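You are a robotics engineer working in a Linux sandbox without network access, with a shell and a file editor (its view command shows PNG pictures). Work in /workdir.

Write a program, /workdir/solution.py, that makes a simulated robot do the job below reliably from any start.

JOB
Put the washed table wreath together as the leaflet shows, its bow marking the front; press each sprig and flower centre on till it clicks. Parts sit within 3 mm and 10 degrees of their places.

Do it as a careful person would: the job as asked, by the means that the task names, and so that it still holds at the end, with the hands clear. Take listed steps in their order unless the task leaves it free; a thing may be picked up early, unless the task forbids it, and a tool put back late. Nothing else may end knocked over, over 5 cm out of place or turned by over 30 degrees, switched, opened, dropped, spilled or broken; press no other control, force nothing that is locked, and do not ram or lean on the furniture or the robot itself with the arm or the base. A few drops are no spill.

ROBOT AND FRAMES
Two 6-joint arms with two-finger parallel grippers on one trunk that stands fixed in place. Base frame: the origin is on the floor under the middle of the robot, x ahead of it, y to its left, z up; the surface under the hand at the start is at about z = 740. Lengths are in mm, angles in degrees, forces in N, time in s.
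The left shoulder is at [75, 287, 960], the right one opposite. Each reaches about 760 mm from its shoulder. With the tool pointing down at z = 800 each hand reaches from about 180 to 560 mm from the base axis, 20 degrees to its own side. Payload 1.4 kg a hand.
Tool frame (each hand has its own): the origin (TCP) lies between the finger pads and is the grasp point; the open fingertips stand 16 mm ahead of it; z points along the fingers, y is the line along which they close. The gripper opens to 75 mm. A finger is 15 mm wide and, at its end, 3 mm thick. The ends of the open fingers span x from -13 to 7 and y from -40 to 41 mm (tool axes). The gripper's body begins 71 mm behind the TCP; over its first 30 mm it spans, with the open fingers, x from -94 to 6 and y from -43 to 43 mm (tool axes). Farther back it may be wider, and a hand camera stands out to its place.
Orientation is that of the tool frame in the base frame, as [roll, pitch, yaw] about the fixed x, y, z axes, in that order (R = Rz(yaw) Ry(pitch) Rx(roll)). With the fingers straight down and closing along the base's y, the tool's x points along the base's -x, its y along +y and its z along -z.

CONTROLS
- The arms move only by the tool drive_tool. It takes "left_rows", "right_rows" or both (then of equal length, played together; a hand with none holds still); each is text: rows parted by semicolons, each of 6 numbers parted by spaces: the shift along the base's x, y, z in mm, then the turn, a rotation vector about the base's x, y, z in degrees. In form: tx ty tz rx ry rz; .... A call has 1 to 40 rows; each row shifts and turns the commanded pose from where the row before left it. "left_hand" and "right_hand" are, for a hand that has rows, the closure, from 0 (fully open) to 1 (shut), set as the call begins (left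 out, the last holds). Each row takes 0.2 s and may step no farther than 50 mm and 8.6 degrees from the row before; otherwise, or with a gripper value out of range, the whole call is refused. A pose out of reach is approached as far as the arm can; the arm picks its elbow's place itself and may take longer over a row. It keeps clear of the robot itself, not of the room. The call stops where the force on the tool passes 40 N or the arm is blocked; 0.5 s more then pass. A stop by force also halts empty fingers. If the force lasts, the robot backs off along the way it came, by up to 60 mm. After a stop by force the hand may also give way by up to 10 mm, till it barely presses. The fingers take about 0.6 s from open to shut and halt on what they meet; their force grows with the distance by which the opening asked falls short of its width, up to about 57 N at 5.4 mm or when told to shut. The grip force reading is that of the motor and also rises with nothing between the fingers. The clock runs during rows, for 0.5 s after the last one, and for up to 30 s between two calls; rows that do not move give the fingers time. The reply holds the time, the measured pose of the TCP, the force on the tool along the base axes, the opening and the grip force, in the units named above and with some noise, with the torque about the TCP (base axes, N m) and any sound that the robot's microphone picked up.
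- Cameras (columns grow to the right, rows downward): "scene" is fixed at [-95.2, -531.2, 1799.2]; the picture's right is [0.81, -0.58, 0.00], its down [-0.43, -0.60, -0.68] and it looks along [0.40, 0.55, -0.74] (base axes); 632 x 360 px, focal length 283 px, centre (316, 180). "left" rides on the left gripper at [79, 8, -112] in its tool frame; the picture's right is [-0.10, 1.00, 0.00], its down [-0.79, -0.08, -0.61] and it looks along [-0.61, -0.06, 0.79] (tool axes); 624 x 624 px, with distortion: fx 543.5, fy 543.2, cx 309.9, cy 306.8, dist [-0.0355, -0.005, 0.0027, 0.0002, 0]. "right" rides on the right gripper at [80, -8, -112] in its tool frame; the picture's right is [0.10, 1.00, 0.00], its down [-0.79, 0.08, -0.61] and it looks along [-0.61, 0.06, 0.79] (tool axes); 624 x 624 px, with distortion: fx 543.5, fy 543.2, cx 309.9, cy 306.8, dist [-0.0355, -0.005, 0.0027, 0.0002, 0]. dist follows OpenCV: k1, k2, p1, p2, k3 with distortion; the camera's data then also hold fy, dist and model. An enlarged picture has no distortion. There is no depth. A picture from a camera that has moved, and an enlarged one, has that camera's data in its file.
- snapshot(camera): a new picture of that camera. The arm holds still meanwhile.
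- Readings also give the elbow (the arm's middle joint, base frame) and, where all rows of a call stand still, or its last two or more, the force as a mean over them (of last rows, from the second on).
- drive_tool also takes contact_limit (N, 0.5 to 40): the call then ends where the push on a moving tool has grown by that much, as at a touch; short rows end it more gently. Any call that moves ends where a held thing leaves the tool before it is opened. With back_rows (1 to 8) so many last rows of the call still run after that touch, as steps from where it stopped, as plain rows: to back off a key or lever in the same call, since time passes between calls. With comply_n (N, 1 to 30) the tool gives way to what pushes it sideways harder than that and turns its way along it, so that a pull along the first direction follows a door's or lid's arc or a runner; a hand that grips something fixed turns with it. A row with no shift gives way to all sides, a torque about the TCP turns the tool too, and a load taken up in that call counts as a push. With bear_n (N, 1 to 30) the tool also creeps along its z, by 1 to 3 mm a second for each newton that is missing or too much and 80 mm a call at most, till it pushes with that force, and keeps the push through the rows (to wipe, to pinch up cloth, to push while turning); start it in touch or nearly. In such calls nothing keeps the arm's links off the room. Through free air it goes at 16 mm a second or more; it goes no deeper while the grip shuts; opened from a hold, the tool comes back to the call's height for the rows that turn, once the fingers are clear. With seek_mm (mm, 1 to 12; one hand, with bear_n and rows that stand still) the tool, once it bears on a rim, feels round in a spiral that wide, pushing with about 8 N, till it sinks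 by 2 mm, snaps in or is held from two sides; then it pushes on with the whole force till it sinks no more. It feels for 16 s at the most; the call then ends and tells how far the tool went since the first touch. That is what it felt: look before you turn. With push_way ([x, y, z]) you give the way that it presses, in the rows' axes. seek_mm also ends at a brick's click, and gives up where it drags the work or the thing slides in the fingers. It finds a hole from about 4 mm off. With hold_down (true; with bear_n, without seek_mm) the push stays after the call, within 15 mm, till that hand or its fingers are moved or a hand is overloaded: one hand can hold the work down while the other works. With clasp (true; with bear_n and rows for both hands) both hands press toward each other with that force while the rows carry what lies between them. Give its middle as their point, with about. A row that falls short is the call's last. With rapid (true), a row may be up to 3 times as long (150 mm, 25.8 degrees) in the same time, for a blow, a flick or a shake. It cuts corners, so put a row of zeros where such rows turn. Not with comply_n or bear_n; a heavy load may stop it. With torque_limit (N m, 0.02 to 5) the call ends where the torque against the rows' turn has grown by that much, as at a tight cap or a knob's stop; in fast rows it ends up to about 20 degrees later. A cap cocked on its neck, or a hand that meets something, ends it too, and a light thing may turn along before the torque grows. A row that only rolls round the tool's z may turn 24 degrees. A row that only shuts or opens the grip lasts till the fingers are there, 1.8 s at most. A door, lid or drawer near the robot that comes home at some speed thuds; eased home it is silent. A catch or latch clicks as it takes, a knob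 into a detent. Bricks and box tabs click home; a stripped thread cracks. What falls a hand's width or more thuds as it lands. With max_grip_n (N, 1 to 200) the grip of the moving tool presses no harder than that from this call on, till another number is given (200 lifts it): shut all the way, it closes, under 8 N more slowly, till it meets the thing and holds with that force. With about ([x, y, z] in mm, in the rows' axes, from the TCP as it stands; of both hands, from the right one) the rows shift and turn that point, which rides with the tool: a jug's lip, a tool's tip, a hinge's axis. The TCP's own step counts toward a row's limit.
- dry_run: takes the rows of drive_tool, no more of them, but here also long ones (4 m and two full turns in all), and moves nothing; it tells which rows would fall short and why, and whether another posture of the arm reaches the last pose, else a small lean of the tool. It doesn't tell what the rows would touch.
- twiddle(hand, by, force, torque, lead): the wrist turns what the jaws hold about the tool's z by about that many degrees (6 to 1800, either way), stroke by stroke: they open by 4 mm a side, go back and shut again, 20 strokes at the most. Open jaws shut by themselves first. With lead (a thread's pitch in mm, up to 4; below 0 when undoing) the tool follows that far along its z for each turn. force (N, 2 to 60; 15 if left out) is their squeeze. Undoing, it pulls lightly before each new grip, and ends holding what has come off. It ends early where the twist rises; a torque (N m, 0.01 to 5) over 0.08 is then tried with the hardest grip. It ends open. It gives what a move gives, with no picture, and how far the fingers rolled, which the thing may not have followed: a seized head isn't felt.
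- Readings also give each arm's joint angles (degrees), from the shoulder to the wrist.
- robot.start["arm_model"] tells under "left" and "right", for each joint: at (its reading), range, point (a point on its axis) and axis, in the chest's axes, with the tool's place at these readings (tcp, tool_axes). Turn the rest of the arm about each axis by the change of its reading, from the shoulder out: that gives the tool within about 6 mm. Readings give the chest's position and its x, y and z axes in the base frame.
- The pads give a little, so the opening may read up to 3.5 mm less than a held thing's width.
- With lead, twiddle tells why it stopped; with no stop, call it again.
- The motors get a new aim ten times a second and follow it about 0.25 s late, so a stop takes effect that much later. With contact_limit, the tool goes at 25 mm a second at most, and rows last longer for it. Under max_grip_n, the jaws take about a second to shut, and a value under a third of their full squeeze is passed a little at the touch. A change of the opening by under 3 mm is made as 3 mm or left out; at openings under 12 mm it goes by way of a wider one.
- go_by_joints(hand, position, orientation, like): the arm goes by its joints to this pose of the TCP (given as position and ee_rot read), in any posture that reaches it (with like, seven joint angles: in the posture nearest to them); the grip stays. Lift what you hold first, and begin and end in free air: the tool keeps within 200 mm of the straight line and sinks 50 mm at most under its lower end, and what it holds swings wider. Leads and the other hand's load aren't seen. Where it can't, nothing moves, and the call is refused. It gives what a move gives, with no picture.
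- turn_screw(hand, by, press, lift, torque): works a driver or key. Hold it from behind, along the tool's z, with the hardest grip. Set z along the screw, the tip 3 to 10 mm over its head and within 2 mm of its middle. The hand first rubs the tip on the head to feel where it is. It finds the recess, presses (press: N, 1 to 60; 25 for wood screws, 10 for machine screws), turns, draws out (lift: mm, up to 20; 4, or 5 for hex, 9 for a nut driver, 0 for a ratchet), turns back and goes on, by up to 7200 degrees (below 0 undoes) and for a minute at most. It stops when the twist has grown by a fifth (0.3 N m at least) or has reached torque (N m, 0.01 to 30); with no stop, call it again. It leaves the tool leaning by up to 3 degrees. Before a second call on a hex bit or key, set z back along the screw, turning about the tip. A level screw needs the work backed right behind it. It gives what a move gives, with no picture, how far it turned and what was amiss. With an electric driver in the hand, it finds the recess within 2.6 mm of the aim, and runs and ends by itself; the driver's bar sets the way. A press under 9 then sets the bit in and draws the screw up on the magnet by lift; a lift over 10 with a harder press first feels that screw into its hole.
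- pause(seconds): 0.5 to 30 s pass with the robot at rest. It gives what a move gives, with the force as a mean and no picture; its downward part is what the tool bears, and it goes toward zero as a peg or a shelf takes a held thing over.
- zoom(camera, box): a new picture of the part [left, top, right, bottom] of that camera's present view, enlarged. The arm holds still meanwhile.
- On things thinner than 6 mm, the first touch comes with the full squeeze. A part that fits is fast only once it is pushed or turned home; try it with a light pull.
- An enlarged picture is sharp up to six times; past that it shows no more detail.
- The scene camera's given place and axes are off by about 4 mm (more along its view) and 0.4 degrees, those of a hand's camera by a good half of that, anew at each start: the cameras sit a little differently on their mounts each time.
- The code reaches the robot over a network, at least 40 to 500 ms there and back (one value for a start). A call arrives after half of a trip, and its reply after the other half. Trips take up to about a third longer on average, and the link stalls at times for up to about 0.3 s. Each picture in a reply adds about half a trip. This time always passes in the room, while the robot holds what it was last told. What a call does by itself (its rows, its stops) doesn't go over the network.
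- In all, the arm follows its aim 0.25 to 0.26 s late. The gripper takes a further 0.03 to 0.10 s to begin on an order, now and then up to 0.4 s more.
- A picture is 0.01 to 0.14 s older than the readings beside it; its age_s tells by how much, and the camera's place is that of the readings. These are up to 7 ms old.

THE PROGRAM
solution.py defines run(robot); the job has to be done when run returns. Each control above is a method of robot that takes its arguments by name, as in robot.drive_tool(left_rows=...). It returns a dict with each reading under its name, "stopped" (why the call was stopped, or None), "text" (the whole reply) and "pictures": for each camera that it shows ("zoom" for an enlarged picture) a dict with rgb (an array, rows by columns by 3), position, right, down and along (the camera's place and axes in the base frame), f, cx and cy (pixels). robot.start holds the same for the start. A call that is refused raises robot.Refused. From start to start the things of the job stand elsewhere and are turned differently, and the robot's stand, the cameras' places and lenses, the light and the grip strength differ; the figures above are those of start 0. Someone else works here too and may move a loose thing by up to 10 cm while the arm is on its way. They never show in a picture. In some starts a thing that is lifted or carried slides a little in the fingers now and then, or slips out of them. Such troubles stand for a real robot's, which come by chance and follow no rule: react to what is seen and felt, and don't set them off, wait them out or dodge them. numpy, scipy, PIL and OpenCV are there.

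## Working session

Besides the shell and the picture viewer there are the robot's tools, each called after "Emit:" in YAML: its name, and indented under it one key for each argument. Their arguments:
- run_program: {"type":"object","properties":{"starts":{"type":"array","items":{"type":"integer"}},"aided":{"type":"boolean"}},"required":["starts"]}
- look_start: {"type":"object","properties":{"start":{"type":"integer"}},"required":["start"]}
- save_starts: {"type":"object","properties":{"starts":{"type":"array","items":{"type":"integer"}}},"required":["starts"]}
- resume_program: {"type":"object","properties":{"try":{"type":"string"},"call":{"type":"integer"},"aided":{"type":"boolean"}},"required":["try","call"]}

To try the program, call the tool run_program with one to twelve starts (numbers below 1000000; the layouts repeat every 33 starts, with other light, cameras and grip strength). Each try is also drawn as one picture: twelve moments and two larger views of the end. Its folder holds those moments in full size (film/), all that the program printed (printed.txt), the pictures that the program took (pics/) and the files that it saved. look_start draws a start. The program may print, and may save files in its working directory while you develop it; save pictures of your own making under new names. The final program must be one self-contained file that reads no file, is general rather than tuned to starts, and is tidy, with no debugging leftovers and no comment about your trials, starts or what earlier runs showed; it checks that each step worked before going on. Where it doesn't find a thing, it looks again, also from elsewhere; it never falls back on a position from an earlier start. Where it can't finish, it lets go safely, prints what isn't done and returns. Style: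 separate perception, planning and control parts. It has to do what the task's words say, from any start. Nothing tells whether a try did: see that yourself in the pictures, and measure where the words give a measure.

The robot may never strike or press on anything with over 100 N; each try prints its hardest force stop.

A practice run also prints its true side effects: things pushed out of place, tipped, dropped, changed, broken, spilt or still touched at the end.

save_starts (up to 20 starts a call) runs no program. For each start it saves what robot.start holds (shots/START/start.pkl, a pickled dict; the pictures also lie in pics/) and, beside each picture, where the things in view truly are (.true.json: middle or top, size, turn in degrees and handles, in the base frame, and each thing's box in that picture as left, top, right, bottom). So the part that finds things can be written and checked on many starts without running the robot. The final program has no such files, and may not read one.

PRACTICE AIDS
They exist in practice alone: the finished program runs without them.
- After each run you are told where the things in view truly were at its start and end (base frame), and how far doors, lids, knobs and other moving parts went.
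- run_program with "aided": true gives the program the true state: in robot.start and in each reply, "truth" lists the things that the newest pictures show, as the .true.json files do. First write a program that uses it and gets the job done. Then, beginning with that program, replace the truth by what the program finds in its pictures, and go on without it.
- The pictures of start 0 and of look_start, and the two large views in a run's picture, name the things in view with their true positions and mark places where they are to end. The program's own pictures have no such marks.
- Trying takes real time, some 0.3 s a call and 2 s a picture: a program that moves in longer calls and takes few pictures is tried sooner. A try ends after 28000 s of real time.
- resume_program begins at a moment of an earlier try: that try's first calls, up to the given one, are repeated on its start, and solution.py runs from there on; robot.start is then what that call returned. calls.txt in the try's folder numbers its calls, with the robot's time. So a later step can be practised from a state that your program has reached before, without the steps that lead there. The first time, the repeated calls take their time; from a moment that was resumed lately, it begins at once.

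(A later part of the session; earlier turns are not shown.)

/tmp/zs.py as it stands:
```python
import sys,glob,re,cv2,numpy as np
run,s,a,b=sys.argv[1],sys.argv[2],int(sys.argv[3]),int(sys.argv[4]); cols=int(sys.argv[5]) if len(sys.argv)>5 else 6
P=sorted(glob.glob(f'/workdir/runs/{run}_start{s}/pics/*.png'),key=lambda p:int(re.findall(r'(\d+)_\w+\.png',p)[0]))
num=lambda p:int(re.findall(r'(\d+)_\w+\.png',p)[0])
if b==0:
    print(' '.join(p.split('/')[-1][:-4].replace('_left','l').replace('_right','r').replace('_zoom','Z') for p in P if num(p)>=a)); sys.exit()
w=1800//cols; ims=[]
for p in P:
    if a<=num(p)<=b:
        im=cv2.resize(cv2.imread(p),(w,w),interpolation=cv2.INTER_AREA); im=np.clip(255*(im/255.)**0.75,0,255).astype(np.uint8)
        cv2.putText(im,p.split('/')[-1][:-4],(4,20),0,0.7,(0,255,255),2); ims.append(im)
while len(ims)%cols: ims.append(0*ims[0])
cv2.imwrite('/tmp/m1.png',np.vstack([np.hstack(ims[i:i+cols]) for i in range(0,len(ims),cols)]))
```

View /tmp/m1.png

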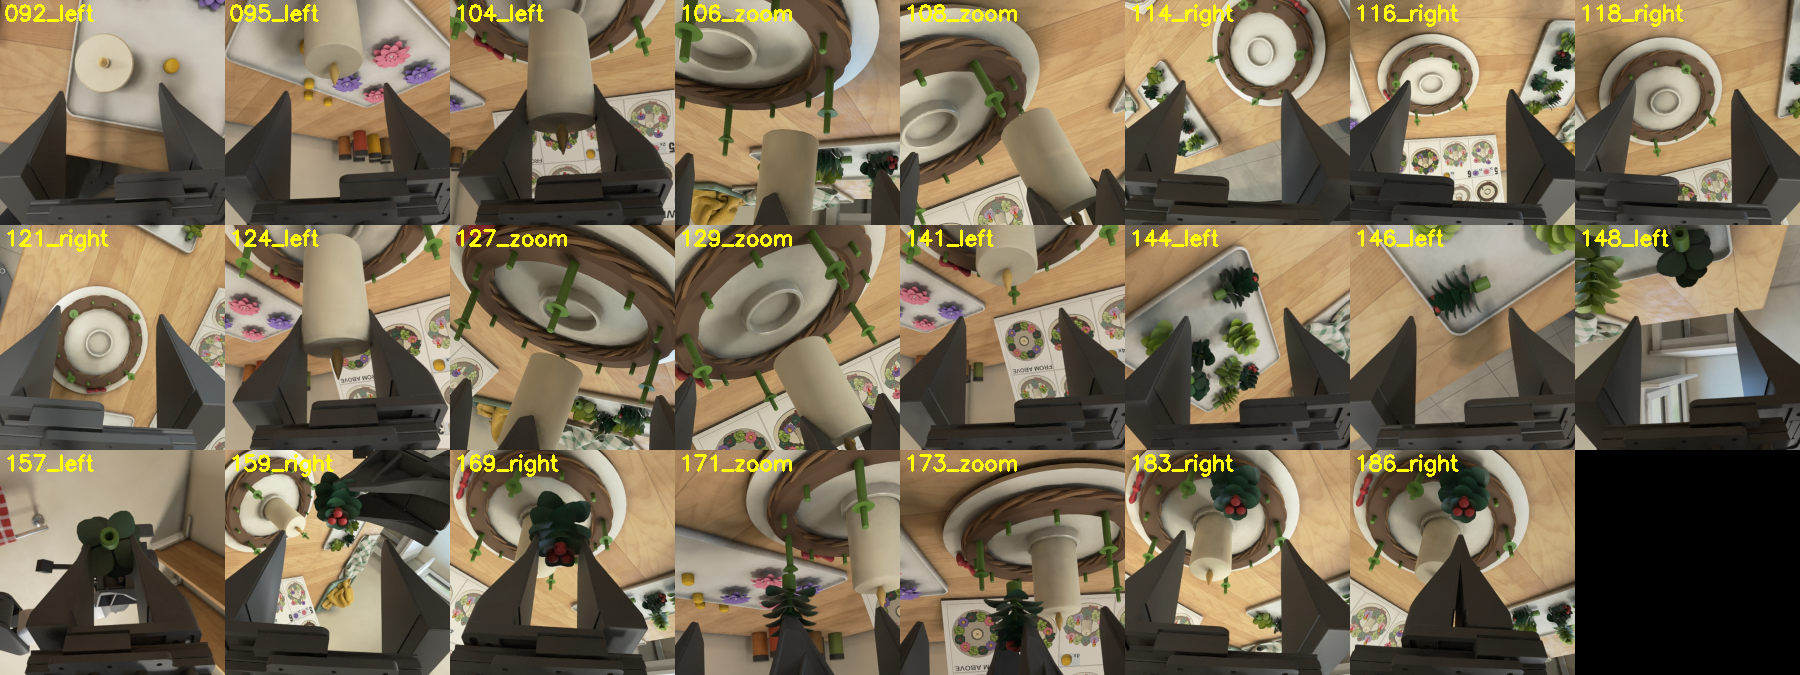

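View /workdir/runs/033_start328/film.png

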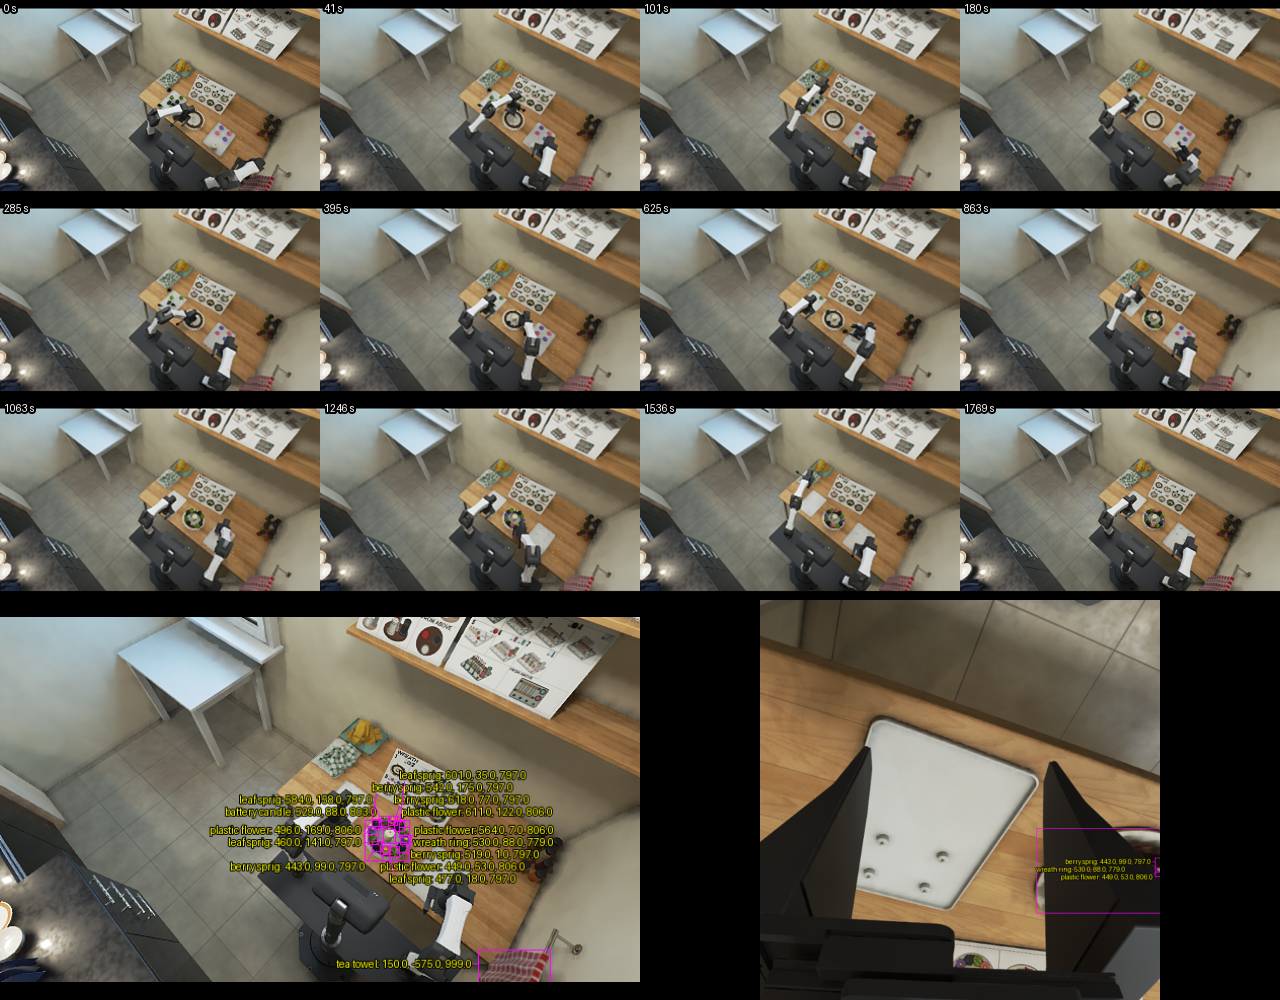

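```bash
cd /workdir; python3 /tmp/zs.py 033 328 600 0; python3 /tmp/zs.py 033 308 540 0; python3 /tmp/zs.py 033 328 680 900 8; cp /tmp/m1.png /tmp/m328.png; python3 /tmp/zs.py 033 308 600 770 8; cp /tmp/m1.png /tmp/m308.png
```

```text
601Z 603Z 612r 614r 616r 630l 632l 639l 641Z 643Z 653l 655r 658r 666r 668Z 670Z 680r 683r 695r 697r 704r 706Z 708Z 717r 720r 731r 734r 742r 744Z 746Z 755r 759l 769l 771l 774l 776l 778l 780l 782l 784l 786l 788l 790l 793l 795l 798r 800r 802r 804r 806r 808r 811r 813r 815r 817r 819r 821r 823r 826r 828r 842l 844l 852l 854Z 856Z 865l 868l 879l
542l 543r 551l 553Z 570l 573l 583r 585r 593r 596Z 606r 608r 610r 618r 620Z 622Z 637r 639r 641r 648r 650Z 652Z 669r 671r 673r 686l 688l 698l 700l 703l 705l 707l 709l 711l 713l 715l 717l 720l 722l 724l 726l 728l 730l 732l 735l 737l 740r 742r 744r 746r 749r 751r 753r 755r 757r 759r 761l 763l 771l 773Z 775Z 785l 787r 789r 796r 798Z 807r 810r 820r 822r 831r 833Z 835Z 844r 850r 862l 864l 871l 874Z 876Z 885l 888l 898r 900r 908r 910Z 912Z 921r 926l
```

View /tmp/m328.png

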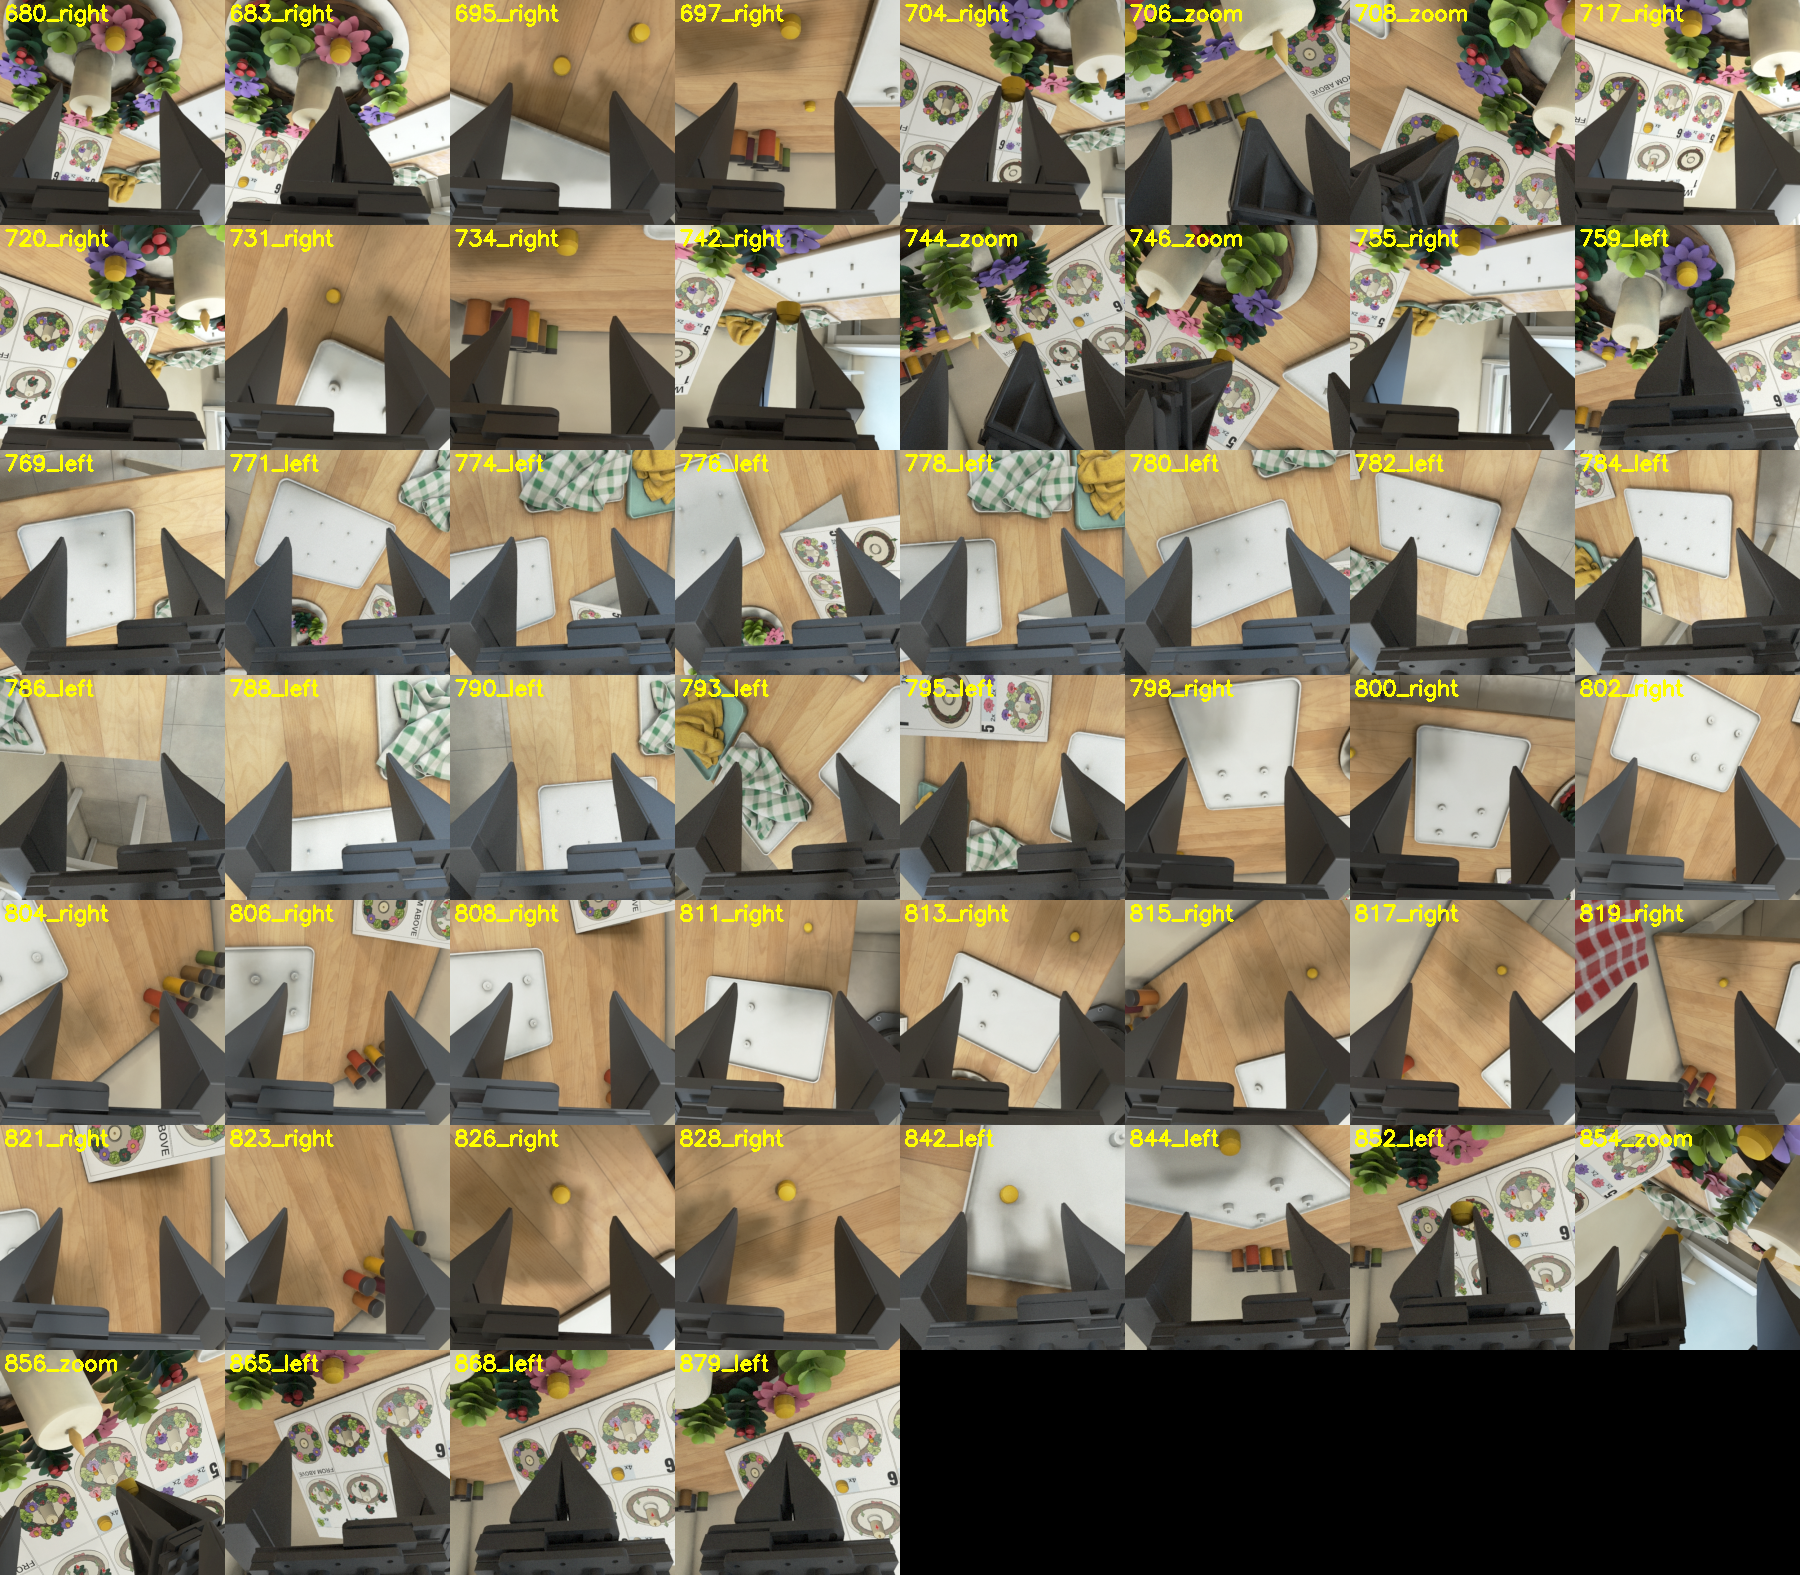

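View /tmp/m308.png

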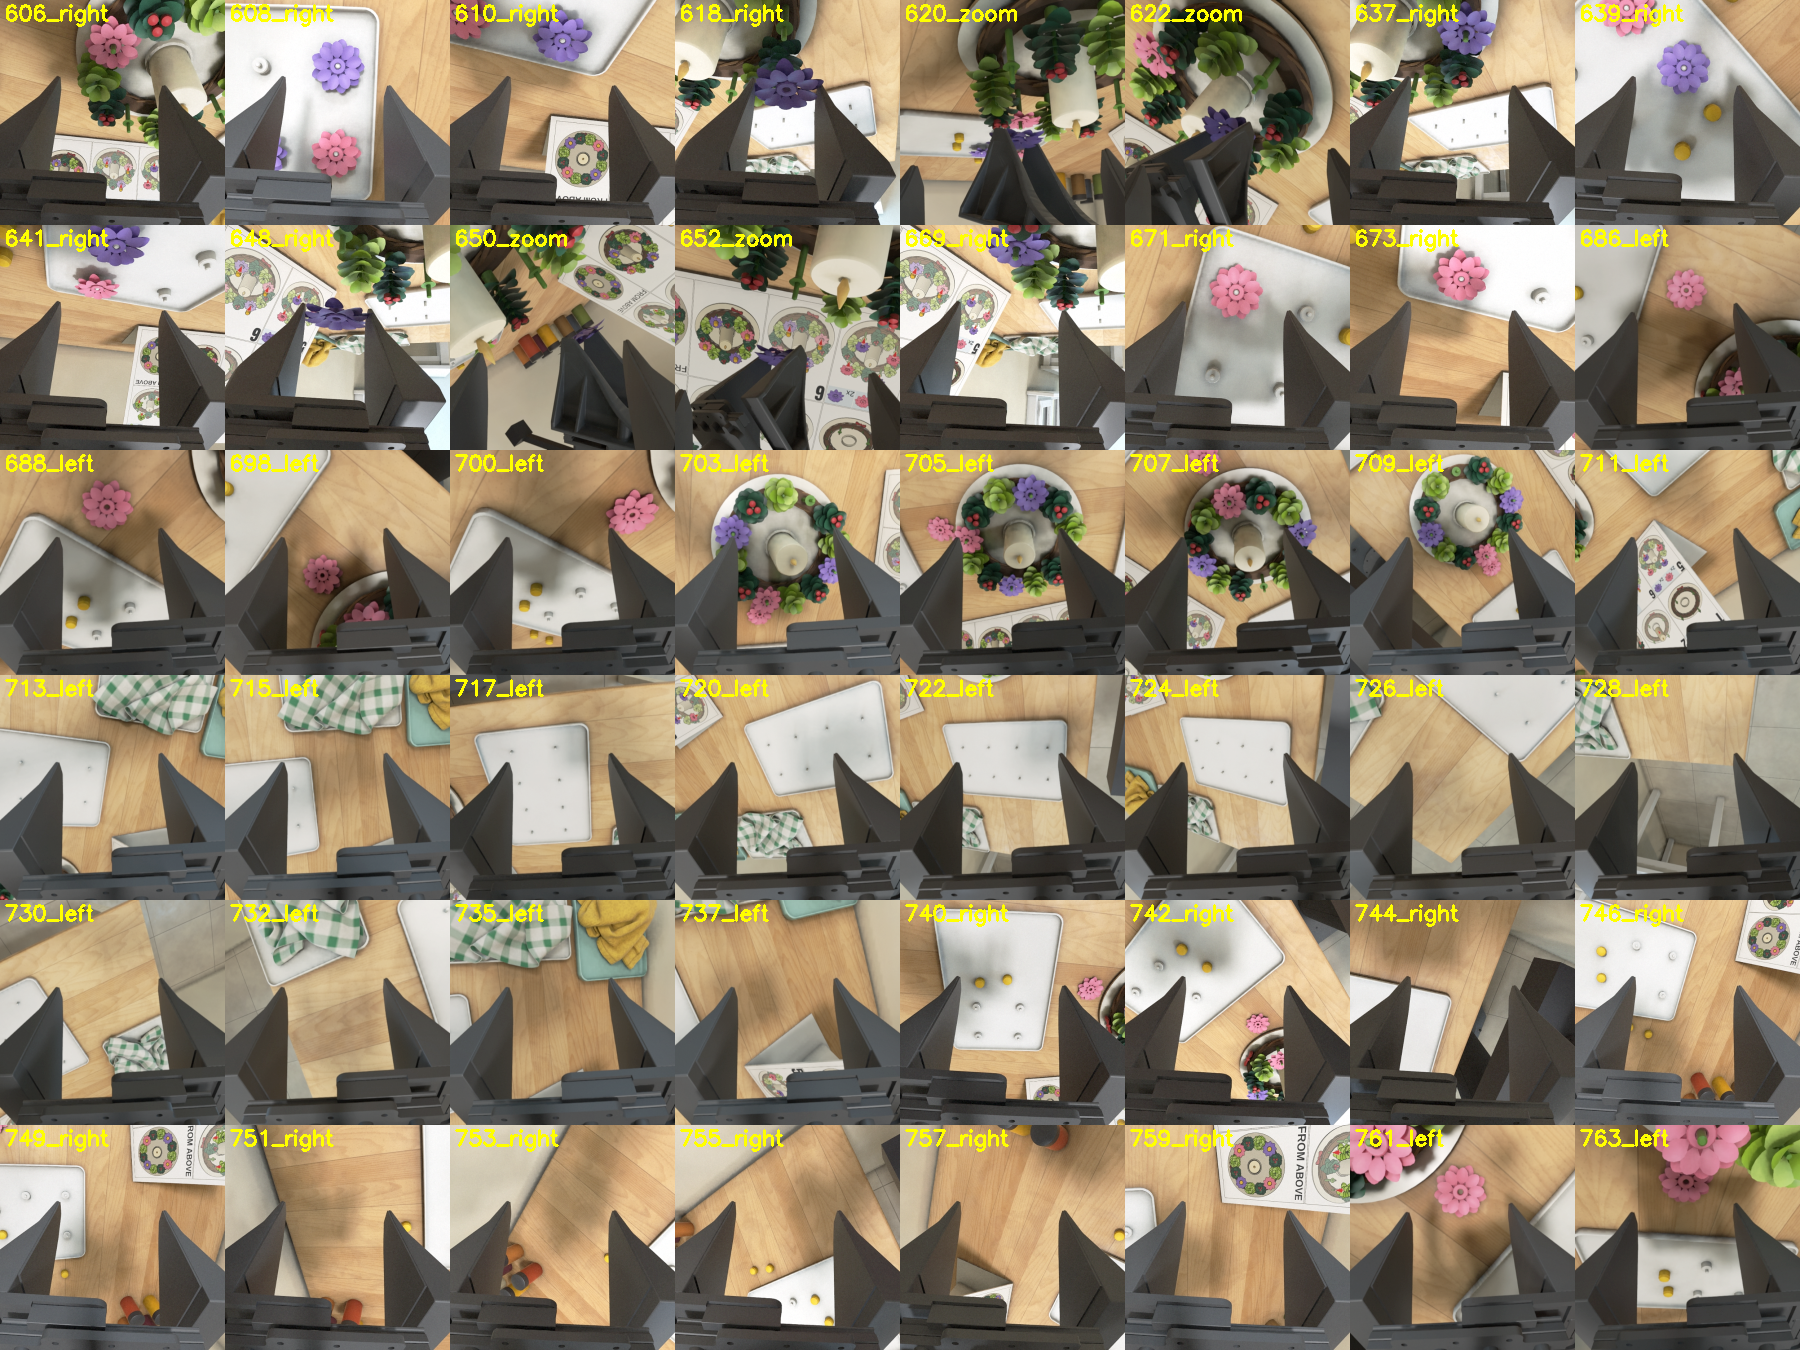

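```bash
cd /workdir; for s in 323 300 267 316 329 304 312 351 252; do echo == $s; python3 /tmp/zs.py 033 $s 86 0; done; sed -n '640,665p' runs/033_start308/calls.txt
```

```text
== 323
086r 089r 091r 099r 102Z 104Z 117r 119l 122l 124l 135l 136r 144r 147Z 149Z 161r 165r 175l 178l 180l 190l 191r 201r 204Z 213r 216r 227l 229l 232l 242l 243r 252r 254Z 257Z 266r 270l 281l 283l 285l 288l 290l 292l 301l 302r 312l 313r 323l 325Z 353l 356l 358l 366l 368Z 377l 380l 391l 393l 395l 403l 404r 414r 416Z 418Z 428r 431r 442l 444l 446l 456l 457r 466r 468Z 470Z 481r 484r 494l 496l 498l 508l 509r 517r 519Z 521Z 539r 542r 552l 554l 556l 566l 567r 576r 578Z 588r 592l 603r 605r 612r 614Z 616Z 627r 630r 632r 639r 641Z 643Z 658r 661r 663r 671r 673Z 675Z 685r 687r 689r 704l 706l 713l 715Z 717Z 740l 742r 744r 752r 754Z 756Z 766r 769r 779r 781r 788r 790Z 792Z 801r 805l 817r 819r 826r 828Z 830Z 839r 842r 852r 855r 863r 865Z 867Z 880r 884l
== 300
087r 090l 092l 101l 103Z 105Z 118l 121l 123l 125l 133l 136Z 138Z 150l 153l 165l 167l 169l 177l 179Z 181Z 191l 194l 205l 208l 210l 219l 220r 231l 232r 241l 243Z 245Z 256l 259l 271l 273l 275l 284l 285r 296l 297r 305l 307Z 309Z 324l 327l 338l 340l 342l 350l 352Z 354Z 364l 367l 378l 380l 382l 391l 392r 401r 403Z 424r 426Z 436r 440l 450l 452l 454l 463l 464r 473r 475Z 477Z 491r 495l 511l 521l 523l 525l 539r 542r 544r 546r 549r 551r 559l 560r 568l 570Z 572Z 594l 597l 607r 609r 618r 620Z 631r 633r 635r 643r 645Z 655r 657r 659r 673l 675l 682l 684Z 686Z 705l 707Z 710Z 731l 733Z 735Z 749l 751r 753r 762r 764Z 766Z 775r 777r 779r 787r 789Z 798r 802l 814r 816r 823r 825Z 828Z 840r 844l 855l 857l 860r 862r 876l 878l 885l 887Z 889Z 898l 901l 911r 913r 928l 930l 937l 939Z 948l 951l
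== 267
087r 091l 094l 102l 104Z 107Z 119l 122l 124l 127l 135l 137Z 139Z 149l 152l 163l 166l 168l 176l 178Z 199l 202l 213l 215l 217l 226l 227r 238l 239r 249l 251Z 262l 265l 275l 278l 280l 289l 290r 300l 301r 310l 312Z 314Z 325l 328l 338l 341l 343l 350l 352Z 354Z 365l 368l 378l 381l 383l 391l 392r 402r 404Z 413r 417l 428l 430l 432l 440l 441r 451r 453Z 455Z 469r 473l 483l 487l 489l 502r 505r 508r 510r 512r 514r 522l 523r 531l 534Z 536Z 549l 552l 562r 564r 573r 575Z 588r 590r 592r 600r 602Z 604Z 615r 617r 619r 633l 635l 642l 644Z 646Z 668l 670Z 672Z 685l 687r 689r 703l 705l 712l 714Z 716Z 728l 731r 733r 740r 742Z 744Z 753r 757l 769r 771r 778r 780Z 782Z 797r 801l 813l 815l 822l 824Z 826Z 835l 838l 848r 850r 864l 866l 873l 875Z 877Z 887l 890l
== 316
087r 090r 092r 102r 104Z 106Z 110r 112Z 115Z 127r 130l 132l 134l 143l 146Z 148Z 158l 161l 172l 174l 177l 186l 187r 197r 199Z 201Z 211r 214r 225l 227l 229l 239l 240r 251l 252r 261l 263Z 276l 279l 290l 292l 294l 308r 312r 314r 316r 318r 321r 329l 330r 338l 341Z 343Z 353l 356l 367l 369l 371l 378l 381Z 394l 397l 408l 410l 412l 419l 421Z 423Z 433l 436l 446l 448l 450l 459l 460r 468r 470Z 472Z 482r 485r 495l 497l 499l 502l 504l 506l 523r 525r 527r 537l 538r 547l 549Z 558l 561l 571r 573r 582r 584Z 586Z 595r 597r 599r 606r 608Z 611Z 621r 623r 625r 632r 634Z 636Z 648r 650r 652r 665l 667l 676l 678Z 680Z 689l 691r 693r 700r 702Z 704Z 719r 722r 732r 734r 741r 743Z 745Z 755r 758r 768r 770r 777r 779Z 781Z 790r 795l 806r 808r 821l 823l 830l 833Z 835Z 845l 848l
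== 329
086r 089r 092r 094r 103r 105Z 107Z 120r 123l 125l 127l 137l 139Z 141Z 151l 154l 165l 168l 170l 179l 180r 192l 193r 201l 204Z 206Z 215l 219l 229l 232l 234l 243l 244r 252r 254Z 257Z 276r 278Z 280Z 295r 298r 310l 312l 314l 332r 334r 336r 346l 347r 355l 357Z 368l 371l 381l 383l 386l 393l 395Z 404l 407l 418l 420l 422l 432l 433r 441r 443Z 445Z 456r 459r 469l 471l 473l 482l 483r 492r 494Z 496Z 507r 510r 520l 522l 524l 534l 535r 544r 546Z 556r 561l 571r 573r 581r 583Z 585Z 597r 599r 601r 608r 610Z 612Z 623r 625r 627r 634r 636Z 638Z 647r 650r 652r 666l 668l 675l 677Z 680Z 689l 691r 693r 700r 702Z 704Z 714r 718r 728r 730r 737r 739Z 741Z 752r 755r 766r 768r 775r 777Z 779Z 788r 792l 803r 805r 813r 815Z 817Z 827r 831l
== 304
087r 091r 093r 101r 104Z 106Z 117r 120l 122l 124l 133l 136Z 138Z 149l 152l 163l 166l 168l 177l 178r 186r 189Z 191Z 201r 204r 215l 217l 219l 228l 229r 237r 239Z 242Z 252r 255r 266l 268l 270l 280l 281r 292l 293r 301r 303r 305r 313l 314r 323l 325Z 327Z 339l 342l 353l 355l 357l 364l 366Z 369Z 380l 383l 395l 397l 399l 406l 408Z 422l 425l 435l 439l 441l 449l 450r 458r 460Z 472r 475r 486l 488l 490l 504r 507r 509r 517l 518r 526l 529Z 538l 541l 551r 553r 562r 564Z 566Z 575r 577r 579r 586r 588Z 591Z 601r 603r 605r 612r 614Z 616Z 626r 628r 630r 637r 639Z 650r 653r 655r 662r 664Z 673r 676r 687r 689r 697r 699Z 708r 711r 721r 723r 731r 733Z 735Z 746r 749r 759r 761r 768r 771Z 782r 785r
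== 312
086r 088r 091r 093r 101r 104Z 106Z 119r 121l 124l 126l 137l 139r 149r 151Z 163r 167r 179l 181l 183l 194l 195r 204r 206Z 209Z 219r 223r 233l 236l 238l 248l 249r 258l 259r 268l 270Z 272Z 283l 286l 297l 299l 301l 315r 317r 320r 328l 329r 338l 340Z 353l 356l 367l 369l 371l 380l 381r 390r 392Z 395Z 412r 415r 426l 428l 430l 440l 441r 449r 451Z 453Z 464r 467r 477l 479l 481l 490l 491r 499r 501Z 503Z 515r 518r 528l 530l 532l 542l 543r 552l 553r 561l 563Z 565Z 575l 578l 588r 590r 598r 601Z 603Z 614r 616r 618r 625r 627Z 630Z 640r 642r 644r 651r 653Z 655Z 665r 667r 669r 682l 685l 693l 695Z 697Z 710l 712r 714r 722r 725Z 734r 737r 747r 749r 756r 758Z 760Z 771r 774r 784r 786r 793r 795Z 804r 807r 819r 821r 829r 831Z 833Z 843r 847l
== 351
087r 090r 096l 098l 107l 109Z 111Z 124l 127l 129l 131l 141l 142r 152r 154Z 156Z 183r 186r 197l 200l 203l 212l 213r 221r 223Z 236r 241l 251l 254l 256l 265l 266r 276r 279Z 291r 296l 306l 308l 310l 319l 320r 330l 331r 339l 341Z 343Z 353l 356l 366l 369l 371l 378l 380Z 382Z 393l 396l 406l 408l 411l 418l 420Z 422Z 431l 435l 445l 447l 449l 458l 459r 468r 470Z 472Z 482r 485r 496l 498l 500l 515r 517r 519r 527l 528r 537l 539Z 548l 551l 562r 564r 572r 574Z 583r 585r 587r 596r 598Z 600Z 609r 611r 613r 621r 623Z 625Z 636r 638r 640r 654l 656l 663l 665Z 667Z 676l 679r 681r 688r 690Z 692Z 701r 704r 715r 718r 725r 727Z 729Z 742r 746l 756r 759r 767r 769Z 771Z 780r 784l 794r 796r 798r 801r 814l 816l 823l 825Z 827Z 837l 841l
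== 252
087r 089r 094l 097l 105l 107Z 109Z 121l 123l 126l 128l 137l 138r 149r 151Z 153Z 173r 176r 188l 192l 194l 203l 204r 212r 215Z 224r 229l 239l 241l 244l 252l 253r 264r 266Z 268Z 277r 281l 292l 294l 296l 298l 301l 303l 305l 307l 309l 318l 319r 328l 329r 338l 340Z 349l 352l 364l 366l 368l 376l 378Z 380Z 389l 392l 403l 405l 407l 414l 417Z 419Z 428l 431l 441l 444l 446l 454l 455r 465r 467Z 469Z 478r 481r 492l 494l 496l 510r 514r 516r 524l 525r 533l 535Z 545l 548l 558r 560r 568r 570Z 573Z 582r 584r 586r 593r 595Z 597Z 607r 609r 611r 618r 620Z 622Z 633r 635r 637r 650l 652l 661l 663Z 665Z 674l 676r 678r 685r 687Z 689Z 701r 704r 714r 716r 723r 725Z 727Z 737r 741l 751r 753r 761r 763Z 765Z 776r 780l 790r 792r 805l 808l 815l 817Z 819Z 828l 831l
640 1636.3 s snapshot
641 1639.0 s drive_tool
642 1649.8 s drive_tool
643 1650.3 s snapshot
644 1654.7 s drive_tool
645 1655.1 s snapshot
646 1659.0 s drive_tool
647 1659.4 s snapshot
648 1667.4 s drive_tool
649 1667.7 s snapshot
650 1679.7 s drive_tool
651 1680.1 s snapshot
652 1683.8 s drive_tool
653 1684.2 s snapshot
654 1686.6 s drive_tool
655 1687.1 s snapshot
656 1692.1 s drive_tool
657 1692.4 s snapshot
658 1697.4 s drive_tool
659 1697.8 s snapshot
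660 1700.5 s drive_tool
661 1701.0 s snapshot
662 1703.8 s drive_tool
663 1704.2 s snapshot
664 1708.8 s drive_tool
665 1709.1 s snapshot
```

```bash
cd /workdir; cat > /tmp/zm.py <<'E'
import sys,glob,re,cv2,numpy as np
run=sys.argv[1]; cols=10; w=180; rows=[]
num=lambda p:int(re.findall(r'(\d+)_\w+\.png',p)[0])
for spec in sys.argv[2:]:
    s,a,b=spec.split(':'); ims=[]
    for p in sorted(glob.glob(f'/workdir/runs/{run}_start{s}/pics/*.png'),key=num):
        if int(a)<=num(p)<=int(b):
            im=cv2.resize(cv2.imread(p),(w,w),interpolation=cv2.INTER_AREA); im=np.clip(255*(im/255.)**0.75,0,255).astype(np.uint8)
            cv2.putText(im,s+' '+p.split('/')[-1][:-4],(2,14),0,0.5,(0,255,255),2); ims.append(im)
    while len(ims)%cols: ims.append(0*ims[0])
    rows+=[np.hstack(ims[i:i+cols]) for i in range(0,len(ims),cols)]
cv2.imwrite('/tmp/m2.png',np.vstack(rows))
E
python3 /tmp/zm.py 033 323:281:380 300:673:749 267:633:685 252:292:349 316:495:538; cp /tmp/m2.png /tmp/m2a.png; python3 /tmp/zm.py 033 304:270:339 300:391:440 329:243:298 316:102:127 351:784:841 300:844:901; cp /tmp/m2.png /tmp/m2b.png
```

```text
(no output)
```

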